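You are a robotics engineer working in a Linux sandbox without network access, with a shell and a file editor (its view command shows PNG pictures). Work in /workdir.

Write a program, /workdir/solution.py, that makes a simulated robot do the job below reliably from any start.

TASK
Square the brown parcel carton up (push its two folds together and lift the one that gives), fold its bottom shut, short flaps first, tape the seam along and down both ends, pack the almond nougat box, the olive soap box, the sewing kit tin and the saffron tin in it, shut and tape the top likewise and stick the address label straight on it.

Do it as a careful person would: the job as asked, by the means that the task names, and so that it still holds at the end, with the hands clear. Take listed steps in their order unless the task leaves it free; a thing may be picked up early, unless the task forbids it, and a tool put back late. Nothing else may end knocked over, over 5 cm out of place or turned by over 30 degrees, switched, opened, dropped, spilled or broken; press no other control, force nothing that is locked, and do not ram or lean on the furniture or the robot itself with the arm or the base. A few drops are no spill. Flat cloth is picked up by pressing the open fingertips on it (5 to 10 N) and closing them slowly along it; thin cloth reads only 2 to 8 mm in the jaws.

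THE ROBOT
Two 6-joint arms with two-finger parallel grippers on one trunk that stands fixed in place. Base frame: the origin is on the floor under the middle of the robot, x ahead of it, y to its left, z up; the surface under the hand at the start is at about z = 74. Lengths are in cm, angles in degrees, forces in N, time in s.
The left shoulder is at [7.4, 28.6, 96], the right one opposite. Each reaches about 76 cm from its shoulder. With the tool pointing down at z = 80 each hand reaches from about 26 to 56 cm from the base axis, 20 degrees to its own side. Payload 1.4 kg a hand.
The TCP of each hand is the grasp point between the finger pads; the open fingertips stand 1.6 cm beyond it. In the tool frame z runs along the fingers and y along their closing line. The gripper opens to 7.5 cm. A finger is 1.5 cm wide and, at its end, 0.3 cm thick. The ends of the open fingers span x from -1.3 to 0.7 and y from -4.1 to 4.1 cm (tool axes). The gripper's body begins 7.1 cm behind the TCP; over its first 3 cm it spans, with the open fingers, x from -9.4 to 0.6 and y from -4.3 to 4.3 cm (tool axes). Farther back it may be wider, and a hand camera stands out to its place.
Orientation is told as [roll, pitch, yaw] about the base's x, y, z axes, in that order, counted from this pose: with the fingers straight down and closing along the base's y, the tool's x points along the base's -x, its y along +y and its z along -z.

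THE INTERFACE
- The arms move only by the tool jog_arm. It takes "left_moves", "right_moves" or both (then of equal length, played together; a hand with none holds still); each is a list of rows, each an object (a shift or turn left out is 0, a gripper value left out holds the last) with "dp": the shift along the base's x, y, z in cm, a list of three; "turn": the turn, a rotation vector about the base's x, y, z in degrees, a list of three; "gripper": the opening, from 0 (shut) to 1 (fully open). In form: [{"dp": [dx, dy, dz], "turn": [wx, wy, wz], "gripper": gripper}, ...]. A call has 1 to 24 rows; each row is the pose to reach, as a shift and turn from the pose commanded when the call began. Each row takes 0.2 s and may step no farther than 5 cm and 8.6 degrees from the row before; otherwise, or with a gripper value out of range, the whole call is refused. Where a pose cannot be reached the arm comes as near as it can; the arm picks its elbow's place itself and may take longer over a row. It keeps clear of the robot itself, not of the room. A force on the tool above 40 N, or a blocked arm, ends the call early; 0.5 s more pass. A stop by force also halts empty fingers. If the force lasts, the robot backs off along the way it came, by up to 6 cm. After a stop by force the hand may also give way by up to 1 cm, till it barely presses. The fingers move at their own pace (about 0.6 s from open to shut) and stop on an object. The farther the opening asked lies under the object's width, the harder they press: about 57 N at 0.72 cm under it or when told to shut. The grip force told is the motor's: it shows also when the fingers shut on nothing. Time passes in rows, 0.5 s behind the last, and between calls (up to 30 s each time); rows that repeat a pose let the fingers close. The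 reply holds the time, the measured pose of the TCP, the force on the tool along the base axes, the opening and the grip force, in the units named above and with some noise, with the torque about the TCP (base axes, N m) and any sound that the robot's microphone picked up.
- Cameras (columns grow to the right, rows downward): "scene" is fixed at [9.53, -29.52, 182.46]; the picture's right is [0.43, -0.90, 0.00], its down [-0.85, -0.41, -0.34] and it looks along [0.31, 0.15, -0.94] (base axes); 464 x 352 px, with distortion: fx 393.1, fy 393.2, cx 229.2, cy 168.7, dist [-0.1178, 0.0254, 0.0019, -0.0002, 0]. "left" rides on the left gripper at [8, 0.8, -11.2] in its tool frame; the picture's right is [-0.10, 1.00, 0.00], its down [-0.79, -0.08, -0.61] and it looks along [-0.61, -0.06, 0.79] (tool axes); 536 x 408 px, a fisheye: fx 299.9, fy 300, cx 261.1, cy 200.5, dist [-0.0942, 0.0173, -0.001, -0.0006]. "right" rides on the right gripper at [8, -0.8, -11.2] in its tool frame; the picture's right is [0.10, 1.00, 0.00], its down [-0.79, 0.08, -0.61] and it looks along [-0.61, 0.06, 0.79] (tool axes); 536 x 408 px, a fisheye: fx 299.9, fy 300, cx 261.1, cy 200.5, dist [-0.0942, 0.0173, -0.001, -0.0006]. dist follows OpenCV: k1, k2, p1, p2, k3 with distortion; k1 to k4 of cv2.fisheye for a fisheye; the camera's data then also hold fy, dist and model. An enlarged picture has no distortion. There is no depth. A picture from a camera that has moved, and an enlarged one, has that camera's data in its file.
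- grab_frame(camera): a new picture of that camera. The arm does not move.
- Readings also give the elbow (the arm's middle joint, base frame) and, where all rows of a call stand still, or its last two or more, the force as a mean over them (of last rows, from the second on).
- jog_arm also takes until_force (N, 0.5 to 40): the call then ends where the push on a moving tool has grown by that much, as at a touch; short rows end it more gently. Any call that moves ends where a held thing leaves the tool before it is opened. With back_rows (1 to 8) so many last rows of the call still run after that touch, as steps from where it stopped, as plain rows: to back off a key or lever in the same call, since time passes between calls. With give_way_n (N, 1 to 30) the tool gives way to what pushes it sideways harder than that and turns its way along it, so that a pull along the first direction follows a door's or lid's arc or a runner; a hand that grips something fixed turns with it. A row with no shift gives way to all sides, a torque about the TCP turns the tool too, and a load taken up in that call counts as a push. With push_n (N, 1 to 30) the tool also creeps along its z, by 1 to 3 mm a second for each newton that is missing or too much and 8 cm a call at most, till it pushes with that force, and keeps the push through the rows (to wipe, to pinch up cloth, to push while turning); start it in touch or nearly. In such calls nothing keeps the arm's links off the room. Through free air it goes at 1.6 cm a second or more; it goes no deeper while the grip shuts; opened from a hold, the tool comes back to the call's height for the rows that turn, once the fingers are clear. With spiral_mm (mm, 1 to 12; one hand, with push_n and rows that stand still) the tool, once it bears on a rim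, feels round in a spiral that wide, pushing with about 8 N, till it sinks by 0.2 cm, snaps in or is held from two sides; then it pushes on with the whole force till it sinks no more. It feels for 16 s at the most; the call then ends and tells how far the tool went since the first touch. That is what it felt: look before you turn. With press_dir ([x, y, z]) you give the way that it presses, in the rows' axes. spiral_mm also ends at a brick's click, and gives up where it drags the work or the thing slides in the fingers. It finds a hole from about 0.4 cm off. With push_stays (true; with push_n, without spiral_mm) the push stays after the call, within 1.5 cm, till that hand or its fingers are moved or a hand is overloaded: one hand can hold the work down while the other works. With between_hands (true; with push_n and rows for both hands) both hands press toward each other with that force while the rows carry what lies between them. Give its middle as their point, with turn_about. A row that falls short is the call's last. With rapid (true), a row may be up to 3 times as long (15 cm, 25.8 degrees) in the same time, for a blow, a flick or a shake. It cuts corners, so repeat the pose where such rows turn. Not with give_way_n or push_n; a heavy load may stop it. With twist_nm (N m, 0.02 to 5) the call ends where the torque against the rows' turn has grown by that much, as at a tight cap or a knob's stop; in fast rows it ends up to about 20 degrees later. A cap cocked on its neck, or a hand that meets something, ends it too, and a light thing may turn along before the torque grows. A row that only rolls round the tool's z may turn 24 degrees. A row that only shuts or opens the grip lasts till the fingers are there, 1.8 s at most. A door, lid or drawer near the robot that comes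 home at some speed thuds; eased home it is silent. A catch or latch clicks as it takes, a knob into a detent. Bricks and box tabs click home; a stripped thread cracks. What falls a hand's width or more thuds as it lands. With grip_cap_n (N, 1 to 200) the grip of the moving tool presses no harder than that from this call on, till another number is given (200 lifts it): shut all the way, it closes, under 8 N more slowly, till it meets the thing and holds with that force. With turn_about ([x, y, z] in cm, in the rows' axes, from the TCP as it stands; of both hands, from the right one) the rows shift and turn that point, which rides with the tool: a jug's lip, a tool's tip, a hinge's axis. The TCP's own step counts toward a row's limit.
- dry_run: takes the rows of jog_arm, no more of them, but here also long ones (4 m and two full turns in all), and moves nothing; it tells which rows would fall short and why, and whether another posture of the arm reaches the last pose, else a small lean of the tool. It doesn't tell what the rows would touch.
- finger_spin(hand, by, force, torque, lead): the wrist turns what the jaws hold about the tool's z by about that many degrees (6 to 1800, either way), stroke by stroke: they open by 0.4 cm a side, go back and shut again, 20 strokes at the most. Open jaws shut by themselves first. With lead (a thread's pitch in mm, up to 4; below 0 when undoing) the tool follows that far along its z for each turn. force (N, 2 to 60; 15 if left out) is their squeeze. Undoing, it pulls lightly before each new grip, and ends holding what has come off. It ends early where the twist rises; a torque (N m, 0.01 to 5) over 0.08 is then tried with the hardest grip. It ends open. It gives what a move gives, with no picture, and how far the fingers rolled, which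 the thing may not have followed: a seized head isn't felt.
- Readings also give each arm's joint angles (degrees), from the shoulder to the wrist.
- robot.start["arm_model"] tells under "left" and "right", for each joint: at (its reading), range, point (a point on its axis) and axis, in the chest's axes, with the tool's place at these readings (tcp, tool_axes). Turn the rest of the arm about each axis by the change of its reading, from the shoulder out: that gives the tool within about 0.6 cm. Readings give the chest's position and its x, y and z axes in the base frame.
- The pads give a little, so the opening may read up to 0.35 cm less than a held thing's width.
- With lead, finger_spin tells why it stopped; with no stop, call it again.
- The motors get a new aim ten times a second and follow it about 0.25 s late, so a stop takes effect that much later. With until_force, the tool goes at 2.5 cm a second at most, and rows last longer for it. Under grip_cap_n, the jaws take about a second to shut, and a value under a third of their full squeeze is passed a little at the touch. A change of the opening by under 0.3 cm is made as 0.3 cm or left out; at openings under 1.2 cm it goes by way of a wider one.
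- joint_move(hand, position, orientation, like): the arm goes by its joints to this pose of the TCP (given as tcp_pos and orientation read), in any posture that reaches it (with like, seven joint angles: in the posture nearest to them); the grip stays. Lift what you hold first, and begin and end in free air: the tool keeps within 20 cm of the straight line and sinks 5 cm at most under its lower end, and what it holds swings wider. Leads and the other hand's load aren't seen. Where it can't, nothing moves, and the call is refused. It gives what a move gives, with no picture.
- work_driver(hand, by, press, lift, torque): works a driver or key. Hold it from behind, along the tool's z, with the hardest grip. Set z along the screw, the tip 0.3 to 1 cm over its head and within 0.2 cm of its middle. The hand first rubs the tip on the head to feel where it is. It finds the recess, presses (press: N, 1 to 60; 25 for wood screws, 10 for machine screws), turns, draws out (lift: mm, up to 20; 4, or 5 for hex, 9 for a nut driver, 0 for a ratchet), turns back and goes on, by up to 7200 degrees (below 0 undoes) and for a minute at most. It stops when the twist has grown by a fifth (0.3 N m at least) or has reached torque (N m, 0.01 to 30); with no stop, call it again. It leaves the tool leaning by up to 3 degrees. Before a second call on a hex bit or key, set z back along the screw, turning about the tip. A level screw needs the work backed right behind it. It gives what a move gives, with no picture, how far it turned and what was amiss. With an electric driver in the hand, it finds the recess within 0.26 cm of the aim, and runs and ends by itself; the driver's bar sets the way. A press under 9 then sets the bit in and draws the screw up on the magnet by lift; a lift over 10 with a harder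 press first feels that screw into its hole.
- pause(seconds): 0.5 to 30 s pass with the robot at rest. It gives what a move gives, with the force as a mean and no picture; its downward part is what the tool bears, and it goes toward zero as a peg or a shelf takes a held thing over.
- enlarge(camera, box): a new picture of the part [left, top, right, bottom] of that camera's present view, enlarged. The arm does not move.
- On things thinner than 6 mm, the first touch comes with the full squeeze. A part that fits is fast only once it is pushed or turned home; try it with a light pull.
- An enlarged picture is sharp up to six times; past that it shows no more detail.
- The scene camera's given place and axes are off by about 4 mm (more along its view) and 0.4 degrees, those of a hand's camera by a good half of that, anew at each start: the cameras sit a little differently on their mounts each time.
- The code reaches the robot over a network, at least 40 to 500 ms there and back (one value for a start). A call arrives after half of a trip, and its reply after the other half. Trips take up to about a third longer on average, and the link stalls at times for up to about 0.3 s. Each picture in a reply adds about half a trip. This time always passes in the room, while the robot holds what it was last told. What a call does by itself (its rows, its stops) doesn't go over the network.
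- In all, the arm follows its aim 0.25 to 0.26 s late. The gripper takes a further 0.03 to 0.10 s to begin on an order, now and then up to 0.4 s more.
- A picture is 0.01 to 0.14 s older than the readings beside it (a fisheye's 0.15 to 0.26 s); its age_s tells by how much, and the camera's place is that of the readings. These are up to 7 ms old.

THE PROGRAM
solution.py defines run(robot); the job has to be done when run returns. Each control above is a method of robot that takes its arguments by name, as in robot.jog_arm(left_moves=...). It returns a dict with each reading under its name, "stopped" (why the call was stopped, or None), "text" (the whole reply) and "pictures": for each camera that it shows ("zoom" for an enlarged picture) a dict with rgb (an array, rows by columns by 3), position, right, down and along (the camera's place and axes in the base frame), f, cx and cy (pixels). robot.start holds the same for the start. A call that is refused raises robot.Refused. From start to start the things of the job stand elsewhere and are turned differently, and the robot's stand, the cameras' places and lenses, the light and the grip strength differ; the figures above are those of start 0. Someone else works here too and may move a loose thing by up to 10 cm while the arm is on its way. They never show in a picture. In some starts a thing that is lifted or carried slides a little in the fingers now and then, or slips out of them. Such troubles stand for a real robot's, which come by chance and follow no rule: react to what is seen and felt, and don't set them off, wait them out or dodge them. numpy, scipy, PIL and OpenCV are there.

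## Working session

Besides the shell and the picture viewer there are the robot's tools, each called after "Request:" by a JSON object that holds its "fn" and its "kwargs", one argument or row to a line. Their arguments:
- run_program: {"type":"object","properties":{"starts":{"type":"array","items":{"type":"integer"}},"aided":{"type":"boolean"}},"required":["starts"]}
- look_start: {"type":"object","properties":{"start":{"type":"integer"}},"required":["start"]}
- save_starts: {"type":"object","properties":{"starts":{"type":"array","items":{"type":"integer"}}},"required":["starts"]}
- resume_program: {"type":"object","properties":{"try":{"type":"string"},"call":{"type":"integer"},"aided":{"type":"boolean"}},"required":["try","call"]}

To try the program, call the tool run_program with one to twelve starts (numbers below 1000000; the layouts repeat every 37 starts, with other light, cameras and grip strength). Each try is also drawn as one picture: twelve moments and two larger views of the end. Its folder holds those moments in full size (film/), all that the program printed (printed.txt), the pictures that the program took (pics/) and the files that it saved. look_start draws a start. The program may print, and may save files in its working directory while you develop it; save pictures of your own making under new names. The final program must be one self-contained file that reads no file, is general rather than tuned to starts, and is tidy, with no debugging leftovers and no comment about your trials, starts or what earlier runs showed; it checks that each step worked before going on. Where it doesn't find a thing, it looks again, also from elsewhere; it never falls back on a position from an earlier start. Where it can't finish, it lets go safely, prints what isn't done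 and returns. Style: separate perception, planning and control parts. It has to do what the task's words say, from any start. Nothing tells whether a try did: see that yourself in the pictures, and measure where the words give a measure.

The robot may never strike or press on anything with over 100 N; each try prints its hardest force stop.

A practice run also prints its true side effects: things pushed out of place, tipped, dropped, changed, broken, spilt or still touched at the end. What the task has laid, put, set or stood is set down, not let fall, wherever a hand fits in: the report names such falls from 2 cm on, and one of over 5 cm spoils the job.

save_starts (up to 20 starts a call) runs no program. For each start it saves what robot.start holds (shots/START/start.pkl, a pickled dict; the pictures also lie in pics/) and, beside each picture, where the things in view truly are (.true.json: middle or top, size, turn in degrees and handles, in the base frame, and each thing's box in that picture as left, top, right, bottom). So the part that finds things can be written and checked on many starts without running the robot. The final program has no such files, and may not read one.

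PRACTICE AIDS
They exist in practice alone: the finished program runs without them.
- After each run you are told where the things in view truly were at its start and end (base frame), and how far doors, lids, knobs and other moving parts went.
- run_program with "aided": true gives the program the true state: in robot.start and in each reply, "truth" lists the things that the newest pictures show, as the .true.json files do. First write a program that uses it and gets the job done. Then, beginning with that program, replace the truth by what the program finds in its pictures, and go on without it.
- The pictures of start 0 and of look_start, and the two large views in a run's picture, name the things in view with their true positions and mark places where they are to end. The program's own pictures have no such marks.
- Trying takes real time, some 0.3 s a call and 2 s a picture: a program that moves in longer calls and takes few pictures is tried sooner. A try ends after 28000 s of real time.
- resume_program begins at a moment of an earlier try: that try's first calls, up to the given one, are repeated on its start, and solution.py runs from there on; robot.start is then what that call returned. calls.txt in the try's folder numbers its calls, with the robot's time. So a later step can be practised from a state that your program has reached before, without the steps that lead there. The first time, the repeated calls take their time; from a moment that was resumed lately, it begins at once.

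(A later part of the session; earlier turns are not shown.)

```bash
cd /workdir; cat prog/g_job.py
```

```text
# ======================================================================================
# The job, step by step
# ======================================================================================

# --------------------------------------------------------------------------------------
# Squaring up
# --------------------------------------------------------------------------------------

def pop(arms, eyes, place, firmness):
    """Push the folds together, lift the right one and push on till the carton gives. Returns its left fold."""
    room = arms.room
    for attempt in range(3):
        flat = room.poses["flat"]
        offset = plan_fold_hold(room, flat)
        arms.travel(beside_folds(flat, offset, 7), grip=dict.fromkeys(HANDS, 0))
        if np.less(apart(flat, eyes.flat()), (0.7, 3)).all():
            break
    yaw, left, place = yaw_of(flat[:3, 0]), apply(flat, (offset, FLAT / 2, 0)), place + offset * EX
    clear = left + max(TRUNK_FRONT + 2 - apply(flat, (-WALL / 2 - FLAP, -FLAT / 2, 0))[0], 0) * flat[:3, 0]

    def held(share, force, lift, leans, first=clear):
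        turned, at = yaw * (1 - share), first + share * (place - first)
        return squeezing(at, at + FLAT * unit(FLAT * heading(turned - 90) + lift * EZ), force, turned, leans, (2, 2 * (lift == 0)))

    arms.move(together([beside_folds(flat, offset, -0.7)]), step=1.5)
    slope = 14 + 4 * firmness
    for way in ([held(0, 0, 0, (0, 0), left), held(0, 9, 0, (0, 4), left)], [held(0, 9, 0, (0, 8)), held(0, 9, 3, (0, slope))],
                [held(share, 9, 7, (29 * share ** 2, slope)) for share in (0, 0.25, 0.5, 0.75, 1)]):
        arms.move(together(way), step=1.5, turn=4.0)
        if abs(arms.span() - FLAT) > 2.5:
            return None
    widest = arms.span() + 0.06 * 9
    for force, lean in ((14, 6), (18, -4), (21, -12), (24, -15), (27, -18), (30, -18), (33, -18)):
        stop = arms.move(together([held(1, force, 7.5, (29, lean))]), step=1.5, turn=4.0)
        width = arms.span() + 0.06 * force
        if stop or arms.span() < 36:
            break
        if width < widest - 0.6:
            return place
        widest = max(widest, width)
    return None


def press_over(arms, left, first, seconds):
    """Press the tube's corner well past square and hold it there, since the creases spring back."""
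    arms.move({"right": [unfolding(left, angle, 0)["right"] for angle in range(first, 151, 5)]}, step=2)
    arms.wait(seconds)
    back = [unfolding(left, angle, 0)["right"] for angle in range(140, 79, -10)]
    arms.move({"right": back + [shifted(back[-1], (0, -8, 6))]}, step=2)


def square_up(arms, eyes):
    room = arms.room
    start, end = squaring_places(room)
    for attempt in range(4):
        left = pop(arms, eyes, start, attempt)
        if left is not None:
            break
        arms.move({hand: [shifted(arms.at(hand), 5 * EZ)] for hand in HANDS})
        eyes.flat()
    else:
        raise Failure("the flat carton does not give")
    room.take("flat")
    forces = [(28, 18), (33, 10), (40, 6), (50, 4)] + [(angle, 3 if angle < 90 else 1.5) for angle in range(55, 101, 5)]
    arms.move(together([unfolding(left + np.clip((angle - 50) / 45, 0, 1) * (end - start), angle, force)
                        for angle, force in forces]), step=2)
    left = left + end - start
    off = shifted(arms.aim["left"], (0, 4, 2))
    arms.move({"left": [off, shifted(off, (-2, 5, 8)), pose((34, end[1] + 24, 97), down(0, 0, -20))]}, hold=0)
    press_over(arms, left, 105, 25)
    room.carton = Carton((end[0], end[1] - LONG / 2, 0, 0))
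    for attempt in range(3):
        corner = eyes.carton()
        if corner > 90 or attempt == 2:
            break
        left = vec(*room.carton.place[:2], TABLE) + (LONG + SHORT * cosd(corner)) / 2 * EY
        arms.travel({"right": shifted(unfolding(left, corner, 0)["right"], (0, -5, 3))})
        press_over(arms, left, int(corner), 45)
    if not 80 < corner < 105:
        raise Failure("the carton does not stay square")


# --------------------------------------------------------------------------------------
# Moving the carton
# --------------------------------------------------------------------------------------

def carry(arms, place):
    """Pinch the far flap, raise the carton by it if it lies, and stand it at this place."""
    room, lying = arms.room, arms.room.carton.place[3] < 45
    cartons = glide(room.carton, place, 10 if lying else 5)
    before, *way, after = plan_carry(room, cartons)
    lifted = [arms.bearing("right", shifted(T, 0.8 * EZ), [(1.2 * EZ, carton.T[:3, 3])]) for T, carton in zip(way, cartons)]
    arms.travel({"right": before}, grip={"right": 6.0})
    arms.move({"right": way[:1]}, step=1.5)
    if lying:
        arms.grip("right", 0, 4, hold=6)
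        if arms.opening("right") < 0.15:
            arms.grip("right", 6.0)
            arms.move({"right": [before]})
            return
        arms.move({"right": lifted[1:4]}, step=1.2, turn=4.0)
    arms.grip("right", 0, 35, hold=5)
    arms.move({"right": lifted[3 * lying:]}, step=2.0, turn=4.0)
    arms.move({"right": [shifted(way[-1], -0.3 * EZ)]}, step=0.6)
    room.carton = cartons[-1]
    arms.grip("right", 3.5)
    arms.move({"right": [after]})


def stand_at(arms, eyes, place, leeway=1.0):
    for attempt in range(4):
        astray = arms.room.carton.place - place
        if max(np.hypot(*astray[:2]), abs(astray[2]) / 2) < leeway + 0.5 * attempt and astray[3] == 0:
            return
        carry(arms, place - (attempt > 0) * 0.5 * np.clip(astray, -3, 3) * (1, 1, 1, 0))
        eyes.carton()
    if arms.room.carton.place[3] < 45:
        raise Failure("the carton does not stand up")


def lay_down(arms, eyes):
    """Lift the carton between two fingertips, off its middle, so that it swings over; set it down on its side."""
    room, first = arms.room, arms.room.carton
    last = Carton(first.place * (1, 1, 0.5, 0) + (4, 0, 0, 0), 0, 90)
    last = last.moved(free_place(room, last, 2.5))
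    start, end = apply(first.T, (-5.5, 0, 0.5)), apply(last.T, (5.5, 0, -0.5))
    aloft = vec(*end[:2], TABLE + 21)
    hold = plan_end_holds(room, [(start, first), (aloft, last), (end, last)])
    arms.travel(hold(start, first.yaw, 0, 3), grip=dict.fromkeys(HANDS, 0))
    arms.move(together([hold(start, first.yaw, 0), hold(start, first.yaw, 15)]), step=1.2, turn=3, grip_cap_n=200)
    arms.move(together([hold(aloft + 0.7 * (start - aloft) * (1, 1, 0), first.yaw, 15), hold(aloft, last.yaw, 15)]), step=1.2, hold=3)
    arms.move(together([hold(end + 3 * EZ, last.yaw, 15), hold(end, last.yaw, 15)]), step=1.0)
    arms.move(together([hold(end, last.yaw, 0), hold(end, last.yaw, 0, 3)]), step=1.2, turn=3)
    room.carton = last
    eyes.carton()


def turn_parcel(arms, eyes):
    """Slide the parcel round between two fingertips till its seam runs across."""
    room = arms.room
    for attempt in range(2):
        if abs(room.carton.yaw) < 12:
            return
        place = free_place(room, room.carton.moved(room.carton.place * (1, 1, 0, 1)), 4)
        stations = [(apply(carton.T, (0, 0, 1.5)), carton) for carton in glide(room.carton, place + (0, 0, 7, 0), 5)]
        hold, way = plan_end_holds(room, stations[::2]), [(middle, carton.yaw) for middle, carton in stations]
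        arms.travel(hold(*way[0], 0, 3), grip=dict.fromkeys(HANDS, 0))
        arms.move(together([hold(*way[0], 0)] + [hold(*station, 9) for station in way]), step=1.2, turn=3, grip_cap_n=200)
        arms.move(together([hold(*way[-1], 0), hold(*way[-1], 0, 3)]), step=1.2, turn=3)
        room.carton = room.carton.moved(place)
        eyes.carton()


# --------------------------------------------------------------------------------------
# Folding
# --------------------------------------------------------------------------------------

SHORT_FLAPS, LONG_FLAPS = dict(left="left", right="right"), dict(left="near", right="far")
OUTSIDE, TWISTED, SPRING_BACK = -27, 50, 0.6


class Folding:
    """Bends two opposite flaps in, one with each hand."""

    def __init__(self, arms, sides, last):
        self.arms, self.sides, self.carton = arms, sides, arms.room.carton
        self.rests = {hand: self.carton.upper[side] or -5 for hand, side in sides.items()}
        first = OUTSIDE + max(0, min(self.rests.values()))
        self.styles = plan_creasing(arms.room, sides, first, last)
        arms.travel({hand: self.bending(hand, first) for hand in HANDS}, grip=dict.fromkeys(HANDS, 0))

    def bending(self, hand, angle):
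        side = self.sides[hand]
        return creasing(self.carton, hand, side, self.styles[hand], angle, crease_force(side, angle, self.rests[hand]))

    def backed(self, hand, angle):
        """Commands with which one hand bends its flap and the other takes that push up, low on its own."""
        backer = other(hand)
        push = crease_force(self.sides[hand], angle, self.rests[hand]) * cosd(angle)
        stands = self.rests[backer] + 1.5 * push
        return {hand: self.bending(hand, angle),
                backer: creasing(self.carton, backer, self.sides[backer], self.styles[backer], stands, push / cosd(stands), True)}

    def break_creases(self):
        for hand in HANDS[::-1]:
            angles = [angle for angle in (-18, -5, 4, 12, 20, 30, 40, 50, 60) if angle > self.rests[hand] - 16]
            self.arms.move(together([self.backed(hand, angle) for angle in angles]), step=1.2, turn=4.0)
            self.rests[hand] = 30
            self.arms.move(together([self.backed(hand, angle) for angle in (45, 30, 20)]), step=1.5, turn=4.0, hold=0)

    def bend(self, first, last, hands=HANDS):
        self.arms.move({hand: [self.bending(hand, angle) for angle in range(first, last + 1, 10)] for hand in hands},
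                       step=1.2, turn=4.0)
        self.carton.upper.update({self.sides[hand]: last for hand in hands})

    def let_go(self, rest, hands=HANDS):
        self.rests.update(dict.fromkeys(hands, rest))
        ways = {hand: [self.bending(hand, angle) for angle in range(self.carton.upper[self.sides[hand]] - 10, rest - 26, -10)]
                for hand in hands}
        self.arms.move({hand: way + [shifted(way[-1], 3 * EZ)] for hand, way in ways.items()}, step=2.5)
        self.carton.upper.update({self.sides[hand]: rest for hand in hands})


def fold_long_flaps(arms, eyes):
    folding = Folding(arms, LONG_FLAPS, 100)
    if folding.rests["left"] < 0:
        folding.break_creases()
    folding.bend(20, 100)
    arms.wait(8)
    folding.let_go(53)
    eyes.carton()


def twist_in(arms, hand, side, last):
    """Pinch a flap and turn it in till its crease has given. Unlike a push, that neither shifts nor flattens the carton."""
    carton, torque = arms.room.carton, 2.25 * (LONG + SHORT - SIDES[side][1])
    grip = plan_twisting(arms.room, hand, side, last, arms.body(other(hand)).at(arms.at(other(hand))))
    arms.travel({hand: twisting(carton, hand, side, grip, 0, off=6)}, grip={hand: 4.0})
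    arms.move({hand: [twisting(carton, hand, side, grip, 0)]}, step=1.5)
    arms.grip(hand, 0, 200, hold=4)
    arms.move({hand: [twisting(carton, hand, side, grip, angle, torque) for angle in np.linspace(10, last, 5)]}, step=1.2, turn=4.0, hold=8)
    carton.upper[side] = round(SPRING_BACK * last)
    arms.move({hand: [twisting(carton, hand, side, grip, carton.upper[side])]}, step=1.2, turn=4.0)
    arms.grip(hand, 2.5)
    arms.move({hand: [twisting(carton, hand, side, grip, carton.upper[side], off=6)]})


def fold_bottom(arms, eyes):
    spot = work_spot(arms.room, 0)
    stand_at(arms, eyes, spot)
    for side in ("right", "left"):
        twist_in(arms, "left", side, 45)
        eyes.carton()
    folding = Folding(arms, SHORT_FLAPS, 140)
    folding.break_creases()
    folding.bend(20, 140)
    arms.wait(8)
    folding.let_go(95)
    eyes.carton()
    stand_at(arms, eyes, spot)
    fold_long_flaps(arms, eyes)


def fold_top(arms, eyes):
    """The goods keep the left short flap from being folded over, so a finger holds it under the long ones."""
    room = arms.room
    eyes.carton()
    folding = Folding(arms, SHORT_FLAPS, 140)
    folding.break_creases()
    folding.bend(20, 110)
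    folding.bend(120, 140, ["right"])
    arms.wait(10)
    folding.let_go(95, ["right"])
    style = plan_holding(room, TWISTED)
    for side in ("far", "near"):
        arms.move({"left": [holding(room.carton, style, 7)]}, step=1.2, turn=4.0)
        eyes.carton("right")
        twist_in(arms, "right", side, TWISTED)
    free = shifted(holding(room.carton, style), 2 * EZ)
    arms.move({"left": [free, shifted(free, 4 * EZ + 3 * room.carton.outward("left"))]}, step=2)
    room.carton.upper["left"] = 90
    eyes.carton()
    fold_long_flaps(arms, eyes)


# --------------------------------------------------------------------------------------
# Taping
# --------------------------------------------------------------------------------------

def hover(arms, eyes, hand, name, plan, opening):
    """Bring a hand over a thing and look at it from there, till the thing is where it was thought to be."""
    for attempt in range(4):
        expected, (above, at) = arms.room.poses[name], plan()
        arms.travel({hand: above}, grip={hand: opening})
        distance, angle = apart(expected, eyes.close_look(hand, name))
        if distance < 1.5 and angle < 8:
            correction = arms.room.poses[name] @ inv(expected)
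            return correction @ above, correction @ at
    raise Failure(f"the {name} does not stay in sight")


def take_gun(arms, eyes):
    """Take the gun lightly by the end of its handle, let it swing down as the hand tips up, and clamp it."""
    room = arms.room

    def plan():
        return [at_handle(apply(room.poses["gun"], (-10.0, HANDLE[1], up)), yaw_of(room.poses["gun"][:3, 0])) for up in (7, 0)]

    arms.park("right")
    above, at = hover(arms, eyes, "left", "gun", plan, 5.5)
    arms.move({"left": [above, at]}, step=2, hold=2)
    arms.grip("left", 0, 15, hold=5)
    yaw, (x, y, _) = yaw_of(room.take("gun")[:3, 0]), at[:3, 3]
    way = [at_handle(vec(x + share * (54 - x), y, z), yaw, lean, force) for share, z, lean, force in
           ((0, 82, 0, 2), (0.1, 91, 10, 2), (0.3, 99, 30, 3), (0.5, 106, 55, 4), (0.8, 111, 90, 4), (1, 116, 118, 4))]
    arms.move({"left": way[:3]}, step=1.5, turn=4)
    arms.move({"left": way[3:]}, step=1.5, turn=4, hold=3)
    arms.grip("left", 0, 200, hold=3)
    if not arms.holds("left", HANDLE_WIDTH):
        raise Failure("the tape gun is not in the hand")
    arms.held["left"] = placed(inv(UPRIGHT_GRIP), GUN_BODY)
    arms.weight["left"] = GUN_WEIGHT, apply(inv(UPRIGHT_GRIP), GUN_MIDDLE)


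def return_gun(arms, home, grip):
    """Let the gun swing part of the way back in the fingers, stand its nose on the table and lay it down."""
    yaw, nose = yaw_of(home[:3, 0]), apply(home, (15.3, 0, -GUN_HEIGHT / 2))
    handle = apply(home, (grip[0, 3], HANDLE[1], 0))

    def hanging(x, z, lean):
        return at_handle(vec(x, handle[1], z), yaw, lean, GUN_WEIGHT)

    def lowering(tilt, lean, force, up=0.0):
        return at_handle(apply(turn_about(nose, home[:3, 1], tilt), handle) + up * EZ, yaw, lean, force)

    arms.travel({"left": pose((52, handle[1], 114), down(yaw, 105))})
    arms.held["left"] = arms.weight["left"] = None
    arms.grip("left", 0, 15, hold=3)
    arms.move({"left": [hanging(48, 108, 60), hanging(45, 106, 28)]}, step=1.5, turn=4, hold=2)
    arms.grip("left", 0, 200, hold=3)
    arms.move({"left": [lowering(66, 70, 6, 5), lowering(66, 70, 1)]}, step=1.5, turn=4, hold=2)
    arms.move({"left": [lowering(55, 60, -1), lowering(45, 40, -1)]}, step=1.5, turn=4, grip={"left": 0}, grip_cap_n=18)
    arms.move({"left": [lowering(tilt, lean, 0) for tilt, lean in ((35, 22), (25, 8), (12, 0), (0, 0))]}, step=1.5, turn=4, hold=2)
    arms.grip("left", 5.5)
    arms.move({"left": [at_handle(handle + 8 * EZ, yaw)]})
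    arms.room.put("gun", home)


class Taping:
    """Runs the gun in the left hand along the seam while the right hand holds the carton."""

    def __init__(self, arms, eyes):
        self.arms, self.eyes, self.carton = arms, eyes, arms.room.carton
        self.grip, self.aside = UPRIGHT_GRIP, 0.0

    def roll(self, stations, **options):
        """Go through these stations. Tells whether tape was heard coming off the roll."""
        self.arms.heard = []
        way = [shifted(rolling(self.carton, self.grip, *station), self.aside * self.carton.T[:3, 0]) for station in stations]
        self.arms.move({"left": way}, **{"step": 1.0, "turn": 4.0, "hold": 0, **options})
        return "rip" in self.arms.heard

    def astray(self):
        """How far the roller is beside the seam, by the arm's readings."""
        return apply(inv(self.carton.T) @ self.arms.at("left") @ inv(self.grip), ROLLER)[0]

    def line_up(self, station):
        for attempt in range(3):
            self.roll([station], step=1.5, hold=1)
            if abs(self.astray()) < 0.3:
                break
            self.aside -= self.astray()

    def sight(self):
        """Show the gun to the cameras over the seam and learn how it truly hangs in the hand."""
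        sightings = []
        for station in SIGHTINGS:
            if sightings:
                self.roll([station], step=2.5, hold=2)
            else:
                self.arms.travel({"left": seam_station(self.carton, *station)[0] @ self.grip})
            sightings.append(self.eyes.sight_gun(self.grip))
        self.grip = self.eyes.grip_on_gun(sightings, self.grip)

    def run(self):
        arms, carton = self.arms, self.carton
        self.sight()
        self.roll([ABOVE_FIRST], step=2.5)
        self.line_up(BEFORE_FIRST)
        seam, edge = plan_taping(arms.room, carton.shut(), self.grip)
        arms.travel({"right": seam_hold(carton, *seam, 0, 8.5)}, grip={"right": 7.5})
        arms.move({"right": [seam_hold(carton, *seam, force, off) for force, off in ((0, 5), (8, 3.5), (12, 0))]}, step=1.2)
        arms.room.carton = carton.shut()
        self.roll(UP_FIRST_WALL)
        self.roll(ONTO_TOP)
        self.aside -= 0.7 * self.astray()
        self.roll(FIRST_HALF)
        arms.move({"right": [seam_hold(carton, *seam, 0, 0), seam_hold(carton, *seam, 0, 3)]}, step=2, hold=0)
        arms.move({"right": [edge_hold(carton, *edge, force, off) for force, off in ((0, 3), (0, 0), (12, 0))]}, step=2, grip={"right": 0})
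        for station in SECOND_HALF:
            self.aside -= 0.7 * self.astray()
            self.roll([station])
        self.roll(OFF_TOP)
        self.line_up(BEFORE_LAST)
        self.roll(DOWN_LAST_WALL)
        self.roll(CUT, step=2)
        self.roll([(-8, 0, ON_TOP, -8, 0, 7)], step=3)
        arms.move({"right": [edge_hold(carton, *edge, 0, 4)]})
        arms.park("right")


def tape_seam(arms, eyes):
    take_gun(arms, eyes)
    taping = Taping(arms, eyes)
    taping.run()
    return_gun(arms, arms.room.poses["gun"], taping.grip)
    eyes.carton()
    eyes.tape()


# --------------------------------------------------------------------------------------
# Packing and labelling
# --------------------------------------------------------------------------------------

def turn_over(arms, eyes):
    lay_down(arms, eyes)
    stand_at(arms, eyes, work_spot(arms.room, 90))


def pack(arms, eyes, name):
    room, (width, length, _) = arms.room, GOODS[name]
    above, at = hover(arms, eyes, "right", name, lambda: plan_fetching(room, name), 7.5)
    arms.move({"right": [above, at]}, step=1.5, hold=2)
    arms.grip("right", 0, 14, hold=5)
    if not arms.holds("right", width):
        raise Failure(f"the {name} is not in the hand")
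    arms.held["right"] = placed(inv(at) @ room.take(name), np.array([(0, y, 0, width / 2) for y in (1 - length / 2, 0, length / 2 - 1)]))
    arms.move({"right": [above]}, step=1.5)
    stow = stowing(room.carton, *SLOTS[name])
    arms.travel({"right": stow[0]})
    arms.move({"right": stow[1:]}, step=1.5, hold=2)
    arms.grip("right", width + 1.1)
    arms.held["right"] = None
    arms.move({"right": stow[-2::-1]}, step=2)


def stick_label(arms, eyes):
    room = arms.room
    turn_parcel(arms, eyes)
    arms.travel({"left": plan_viewing(room, "left", room.poses["label"][:3, 3], 22)}, grip={"left": 4.5})
    label = eyes.close_look("left", "label")
    grip, tilt, (side, *lay) = plan_labelling(room)
    pinch = shifted(label_grip(label, *grip, *tilt), 0.9 * EZ)
    arms.travel({"left": shifted(pinch, -4 * label[:3, 0])})
    arms.move({"left": [pinch]}, step=1, hold=2)
    arms.grip("left", 0, 200, hold=4)
    arms.move({"left": [shifted(pinch, up * EZ - back * label[:3, 0]) for up, back in ((1.5, 1), (5, 1), (11, 0))]}, step=0.8)
    place = label_place(room.carton, side)
    arms.travel({"left": laying(place, *grip, *lay, 10)})
    place = eyes.aim_label(place)
    R = plan_smoothing(room, place, arms.body("left").at(laying(place, *grip, *lay, 1.2)))
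    arms.travel({"right": smoothing(place, R, 9, 0, 0, 6)}, grip={"right": 0})
    arms.move({"left": [laying(place, *grip, *lay, height) for height in (10, 7, 5.5, 4, 2.5, 1.2)]}, step=0.5, hold=2)
    arms.move({"right": [smoothing(place, R, 3.5, 0, *press) for press in ((0, 3), (0, 0), (6, 0))]}, step=1.5)
    arms.grip("left", 0.9)
    arms.move({"left": [shifted(arms.aim["left"], up * EZ - back * place[:3, 0]) for up, back in ((0, 4), (5, 7))]}, step=0.7)
    arms.park("left")
    spots = [(0, 0), (-4.2, 0), (-4.2, 2.6), (0, 2.6), (4.2, 2.6), (4.2, -2.6), (0, -2.6), (-4.2, -2.6)]
    arms.move({"right": [smoothing(place, R, 3.5, 0, 0, 2)] + [
        smoothing(place, R, *spot, *press) for spot in spots for press in ((0, 2), (0, 0), (6, 0), (6, 0), (0, 0), (0, 2))]}, step=1.5)
    arms.park()


STEPS = [("look the table over", lambda arms, eyes: eyes.survey()), ("square the carton up", square_up),
         ("fold the bottom shut", fold_bottom), ("tape the bottom", tape_seam), ("turn the carton over", turn_over),
         *[(f"pack the {name}", lambda arms, eyes, name=name: pack(arms, eyes, name)) for name in GOODS],
         ("fold the top shut", fold_top), ("tape the top", tape_seam), ("stick the label on", stick_label)]
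```

```bash
cd /workdir; cat prog/d_plan.py prog/e_control.py
```

```text
# ======================================================================================
# Planning: the robot is a set of balls, the room a set of blocks
# ======================================================================================

FINGER_END = np.array([(x, y, 1.6) for x in (-1.3, 0.7) for y in (-0.3, 0.3)])
FINGER = ((1.6, -1.3, 0.2), (0.0, -1.8, 0.6), (-1.5, -2.5, 1.2), (-3.5, -4.5, 1.8), (-5.5, -7.3, 2.4))  # z, x, thickness
HAND_BODY = np.array(
    [(x, y, -8.6, 1.5) for x in (-7.9, -4.4, -0.9) for y in (-2.8, 0, 2.8)]
    + [(x, y, -7.2, 0.1) for x in (-9.3, -7, -4.4, -2, 0.5) for y in (-4.2, 4.2)]
    + [(-9.3, y, -7.2, 0.1) for y in (-2, 0, 2)]
    + [(-4.4, 0, -12.5, 3.7), (-4.4, 0, -16.6, 3.7), (1, 0, -12, 1.7), (4, 0, -12, 1.5), (8, 0, -11.7, 2.0)])
WRIST_BODY = np.array([(7.4, 0, 6.5, 3.0), (0, 0, 0, 3.7)] + [(9.8, y, z, 0.5) for y in (-2.4, 2.4) for z in (6.5, 9)])
UPPER_ARM_BODY = np.array([(0, 0, z, 4.2) for z in (0, 7, 14, 20, 26.4)])
FOREARM_BODY = np.array([(x, 0, 6, 3.7) for x in (3, 7, 11, 15, 20, 24.5)])


def finger_balls(opening, tips):
    return np.array([(x, side * (opening / 2 + thick), z, 0.1) for z, back, thick in FINGER[0 if tips else 2:]
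                     for x in (0.6, back / 2, back) for side in (-1, 1)])


class Body:
    """One arm with its hand at some opening, and whatever it holds (balls in the tool frame)."""

    def __init__(self, hand, opening=0.0, held=None, tips=True):
        self.hand = hand
        self.tool = np.vstack([finger_balls(opening, tips), HAND_BODY] + ([] if held is None else [held]))

    def at_joints(self, q):
        _, shoulder, elbow, pitch, _, tcp = arm_frames(self.hand, q)
        return np.vstack([placed(tcp, self.tool), placed(pitch, WRIST_BODY), placed(elbow, FOREARM_BODY),
                          placed(shoulder, UPPER_ARM_BODY)])

    def at(self, T):
        return self.at_joints(joints_for(self.hand, T)[0])


class Obstacles:
    """Blocks, and the balls of the other arm, to keep clear of."""

    def __init__(self, blocks, balls=None):
        self.middles = np.array([T[:3, 3] for T, _ in blocks])
        self.axes = np.array([T[:3, :3] for T, _ in blocks])
        self.halves = np.array([half for _, half in blocks])
        self.balls = balls

    def gap(self, balls):
        d = np.abs((balls[None, :, :3] - self.middles[:, None]) @ self.axes) - self.halves[:, None]
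        least = (np.linalg.norm(np.maximum(d, 0), axis=2) + np.minimum(d.max(axis=2), 0) - balls[:, 3]).min()
        return least if self.balls is None else min(least, arms_gap(balls, self.balls))


def arms_gap(A, B):
    return (cdist(A[:, :3], B[:, :3]) - A[:, 3:] - B[:, 3]).min() - 1.0


def margin(body, stroke, enough=-99.0):
    """The least room (cm) that a stroke of (pose, obstacles) leaves to them and to the arm's limits."""
    solved = [joints_for(body.hand, T) for T, _ in stroke]
    least = min(spare for _, spare in solved) / 4
    for (q, _), (_, obstacles) in zip(solved, stroke):
        if least < enough:
            break
        least = min(least, obstacles.gap(body.at_joints(q)))
    return least


def best_of(body, options, stroke, ample=1.5):
    """Of (cost, choice) options the choice whose stroke leaves most room for the least cost, and that room."""
    score, found = -99.0, (None, -99.0)
    for cost, choice in sorted(options, key=lambda option: option[0]):
        if ample - cost <= score:
            break
        room = margin(body, stroke(choice), score + cost)
        if min(room, ample) - cost > score:
            score, found = min(room, ample) - cost, (choice, room)
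    return found


def touching(point, R, push):
    """TCP pose with the foremost corner of the shut fingertips, along push, at this point."""
    ahead = FINGER_END @ (R.T @ np.asarray(push, float))
    weight = np.exp(6 * (ahead - ahead.max()) / np.linalg.norm(push))
    return pose(np.asarray(point, float) - R @ (weight @ FINGER_END / weight.sum()), R)


def tip_at(point, R):
    return pose(np.asarray(point, float) - R @ FINGER_END.mean(axis=0), R)


def pushing(hand, point, R, push, force):
    """Command that has the shut fingertips push along push with this force at this point."""
    return pressing(hand, touching(point, R, push), force * unit(push), point)


def joint_line(qa, qb, every):
    n = max(1, math.ceil(np.abs((qb - qa) * vec(1.6, 1.5, 1.2, 1, 1, 0.8)).max() / every))
    return [qa + (qb - qa) * k / n for k in range(1, n + 1)]


def rest_pose(hand):
    """Folded up, where the arm hides little of the table."""
    return pose((24, 29, 108), down(0, 30)) if hand == "left" else pose((18, -50, 106), down(-55, 30))


def within_reach(hand, T, spare=0.5):
    """A pose near this one, rather turned than shifted, that keeps the joints this far within their limits."""
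    if reach(hand, T) > 0.6 * spare:
        return T
    nears = [T]
    for _ in range(8):
        q = joints_for(hand, pose(T[:3, 3], nears[-1][:3, :3]))[0]
        nears.append(arm_frames(hand, np.clip(q, JOINT_LOW + spare, JOINT_HIGH - spare))[-1])
    return min(nears[1:], key=lambda near: np.dot(apart(near, T), (1, 0.12)))


def route(body, A, B, obstacles):
    """Joint way points from A to B through free air, and the room by which the way falls short."""
    hand = body.hand
    poses = [A, B]
    for T in (A, B):
        back = T @ pose((0, 0, -7))
        poses += [within_reach(hand, each, 5) for each in (back, shifted(back, 10 * EZ), *(shifted(T, up * EZ) for up in (6, 13, 22)))]
    side = -MIRROR[hand]
    poses += [rest_pose(hand)] + [pose((x, side * y, z), down(side * (y - 30), lean))
                                  for x, y, z, lean in ((36, 28, 100, 10), (38, 26, 112, 55), (42, 8, 112, 55))]
    solved = [joints_for(hand, T) for T in poses]
    nodes = [np.clip(q, JOINT_LOW, JOINT_HIGH) for k, (q, spare) in enumerate(solved) if k < 2 or spare > 1]
    ends = [(T[:3, 3], obstacles.gap(body.at_joints(q))) for T, q in zip((A, B), nodes)]

    def lack(qa, qb):
        worst = 0.0
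        for q in joint_line(qa, qb, 4.0):
            tcp = arm_frames(hand, q)[-1][:3, 3]
            wanted = min([3.5] + [gap - 0.4 + 0.12 * np.linalg.norm(tcp - p) for p, gap in ends])
            worst = max(worst, wanted - obstacles.gap(body.at_joints(q)))
        return worst

    lacks = {}
    costs = np.array([[np.abs(qa - qb).max() + 0.3 * np.abs(qa - qb).sum() + 5 for qb in nodes] for qa in nodes])
    while True:
        before = dijkstra(costs, indices=0, return_predecessors=True)[1]
        way = [1]
        while way[0] != 0:
            way.insert(0, before[way[0]])
        edges = list(zip(way, way[1:]))
        unknown = [edge for edge in edges if edge not in lacks]
        if not unknown:
            return [nodes[k] for k in way], max(lacks[edge] for edge in edges)
        for i, j in unknown:
            lacks[i, j] = lacks[j, i] = lack(nodes[i], nodes[j])
            costs[i, j] = costs[j, i] = costs[i, j] + 400 * lacks[i, j] + 1000 * (lacks[i, j] > 1)


# ======================================================================================
# Control
# ======================================================================================

class Failure(Exception):
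    """A step could not be done."""


def other(hand):
    return HANDS[hand == "left"]


def together(commands):
    """A list of commands for both hands as a way for each."""
    return {hand: [command[hand] for command in commands] for hand in commands[0]}


class Arms:
    """Moves the two arms and keeps track of what they were last told."""

    def __init__(self, robot, room):
        self.robot, self.room = robot, room
        self.state = dict(robot.start)
        self.aim = {hand: self.at(hand) for hand in HANDS}
        self.held = dict.fromkeys(HANDS)
        self.weight = dict.fromkeys(HANDS)
        self.rests = {hand: rest_pose(hand) for hand in HANDS}
        self.heard = []

    def at(self, hand):
        R = Rotation.from_euler("xyz", self.state[hand + "_orientation"], degrees=True).as_matrix()
        return pose(self.state[hand + "_tcp_pos"], R @ TOOL_DOWN)

    def fingertip(self, hand):
        return apply(self.at(hand), FINGER_END.mean(axis=0))

    def span(self):
        return np.linalg.norm(self.fingertip("left") - self.fingertip("right"))

    def opening(self, hand):
        return self.state[hand + "_opening"]

    def force(self, hand):
        return vec(*self.state[hand + "_ft_force"])

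    def body(self, hand, opening=None, tips=True):
        return Body(hand, self.opening(hand) if opening is None else opening, self.held[hand], tips)

    def obstacles(self, hand=None, without=()):
        """The room and, if a hand is named, the other arm as it stands."""
        balls = None if hand is None else self.body(other(hand)).at(self.at(other(hand)))
        return Obstacles(self.room.blocks(without), balls)

    def call(self, name, **arguments):
        reply = getattr(self.robot, name)(**arguments)
        self.state.update(reply)
        self.heard += [sound.strip() for sound in (reply.get("heard") or "").split(",") if sound.strip()]
        return reply

    def look(self, camera):
        return Camera(self.call("grab_frame", camera=camera)["pictures"][camera])

    def enlarge(self, camera, box):
        return Camera(self.call("enlarge", camera=camera, box=[int(b) for b in box])["pictures"]["zoom"])

    def wait(self, seconds):
        while seconds >= 0.5:
            self.call("pause", seconds=min(seconds, 30))
            seconds -= 30

    def bearing(self, hand, T, loads=()):
        """The command that holds the hand at T with what it carries, and with these further loads."""
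        carried = [] if self.weight[hand] is None else [(self.weight[hand][0] * EZ, apply(T, self.weight[hand][1]))]
        return exerting(hand, T, carried + list(loads))

    def play(self, rows, grip=None, **options):
        """Send rows of poses, as many for each hand. Returns None, or why the arms stopped short."""
        for first in range(0, len(next(iter(rows.values()))), 24):
            moves = {}
            for hand, poses in rows.items():
                A = self.aim[hand]
                jaws = {"gripper": grip[hand] / 7.5} if grip and hand in grip else {}
                moves[hand + "_moves"] = [dict(dp=(T[:3, 3] - A[:3, 3]).tolist(),
                                               turn=rotvec(T[:3, :3] @ A[:3, :3].T).tolist(), **jaws)
                                          for T in poses[first:first + 24]]
            reply = self.call("jog_arm", **moves, **options)
            stop = reply["stopped"] or next((key for key in reply if "out of reach" in key), None)
            for hand, poses in rows.items():
                self.aim[hand] = self.bearing(hand, self.at(hand)) if stop else poses[first:first + 24][-1]
            if stop:
                return stop
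        return None

    def move(self, ways, step=3.0, turn=6.0, hold=1, grip=None, **options):
        """Go through way points, a list for each hand, on straight lines and in step with each other."""
        rows = {hand: [] for hand in ways}
        last = {hand: self.aim[hand] for hand in ways}
        for k in range(max(len(way) for way in ways.values())):
            goal = {hand: within_reach(hand, way[min(k, len(way) - 1)]) for hand, way in ways.items()}
            count = max(1, *(math.ceil(max(d / step, a / turn) - 1e-6) for d, a in
                             (apart(last[hand], goal[hand]) for hand in ways)))
            for hand in ways:
                rows[hand] += [blend(last[hand], goal[hand], (i + 1) / count) for i in range(count)]
            last = goal
        return self.play({hand: rows[hand] + [last[hand]] * hold for hand in ways}, grip, **options)

    def grip(self, hand, opening, force=200, hold=2):
        self.move({hand: [self.aim[hand]]}, hold=hold, grip={hand: opening}, grip_cap_n=force)

    def holds(self, hand, width):
        """Whether the jaws stand as they would on a thing this wide."""
        return max(width - 0.45, width / 2) < self.opening(hand) < width + 0.45

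    def park(self, *hands):
        goals = {hand: self.rests[hand] for hand in hands or HANDS if apart(self.aim[hand], self.rests[hand])[0] > 2}
        if goals:
            self.travel(goals)

    def travel(self, goals, grip=None, without=()):
        """Bring hands to these poses through free air, round whatever is in the way."""
        for attempt in range(3):
            stop = None
            for ways in self.schedule(goals, grip or {}, without):
                ways = {hand: [self.bearing(hand, arm_frames(hand, q)[-1]) for q in way] for hand, way in ways.items()}
                slow = any(self.weight[hand] for hand in ways)
                stop = stop or self.move(ways, step=3.5 if slow else 4.8, turn=5.0 if slow else 7.5, grip=grip)
            if stop is None or all(np.less(apart(self.at(hand), T), (2, 6)).all() for hand, T in goals.items()):
                return self.true_up(goals)
        raise Failure("an arm cannot get to where it is needed")

    def true_up(self, goals):
        """In free air: take up what the readings still differ from these poses."""
        gaps = {hand: apart(self.at(hand), T) for hand, T in goals.items()}
        astray = [hand for hand, (distance, angle) in gaps.items() if distance > 0.7 or angle > 2.5]
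        for hand in astray:
            self.aim[hand] = self.bearing(hand, self.at(hand))
        if astray:
            self.move({hand: [self.bearing(hand, goals[hand])] for hand in astray})

    def schedule(self, goals, grip, without):
        """Joint rows for the hands: together if they stay apart, else one after the other."""
        bodies = {hand: self.body(hand, max(self.opening(hand), grip.get(hand, 0))) for hand in HANDS}
        blocks, plans = self.room.blocks(without), []
        for order in itertools.permutations(goals):
            stands, ways, worst = {hand: self.at(hand) for hand in HANDS}, {}, 0.0
            for hand in order:
                obstacles = Obstacles(blocks, bodies[other(hand)].at(stands[other(hand)]))
                nodes, lack = route(bodies[hand], stands[hand], goals[hand], obstacles)
                ways[hand] = [q for qa, qb in zip(nodes, nodes[1:]) for q in joint_line(qa, qb, 6.5) + [qb]][:-1]
                stands[hand], worst = goals[hand], max(worst, lack)
            plans.append((worst, ways))
            if worst < 0.3:
                break
        ways = min(plans, key=lambda plan: plan[0])[1]
        if len(ways) == 2:
            count = max(len(way) for way in ways.values())
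            even = {hand: [way[math.ceil((k + 1) * len(way) / count) - 1] for k in range(count)]
                    for hand, way in ways.items()}
            if all(arms_gap(bodies["left"].at_joints(a), bodies["right"].at_joints(b)) > 2
                   for a, b in zip(even["left"], even["right"])):
                return [even]
        return [{hand: way} for hand, way in ways.items()]
```

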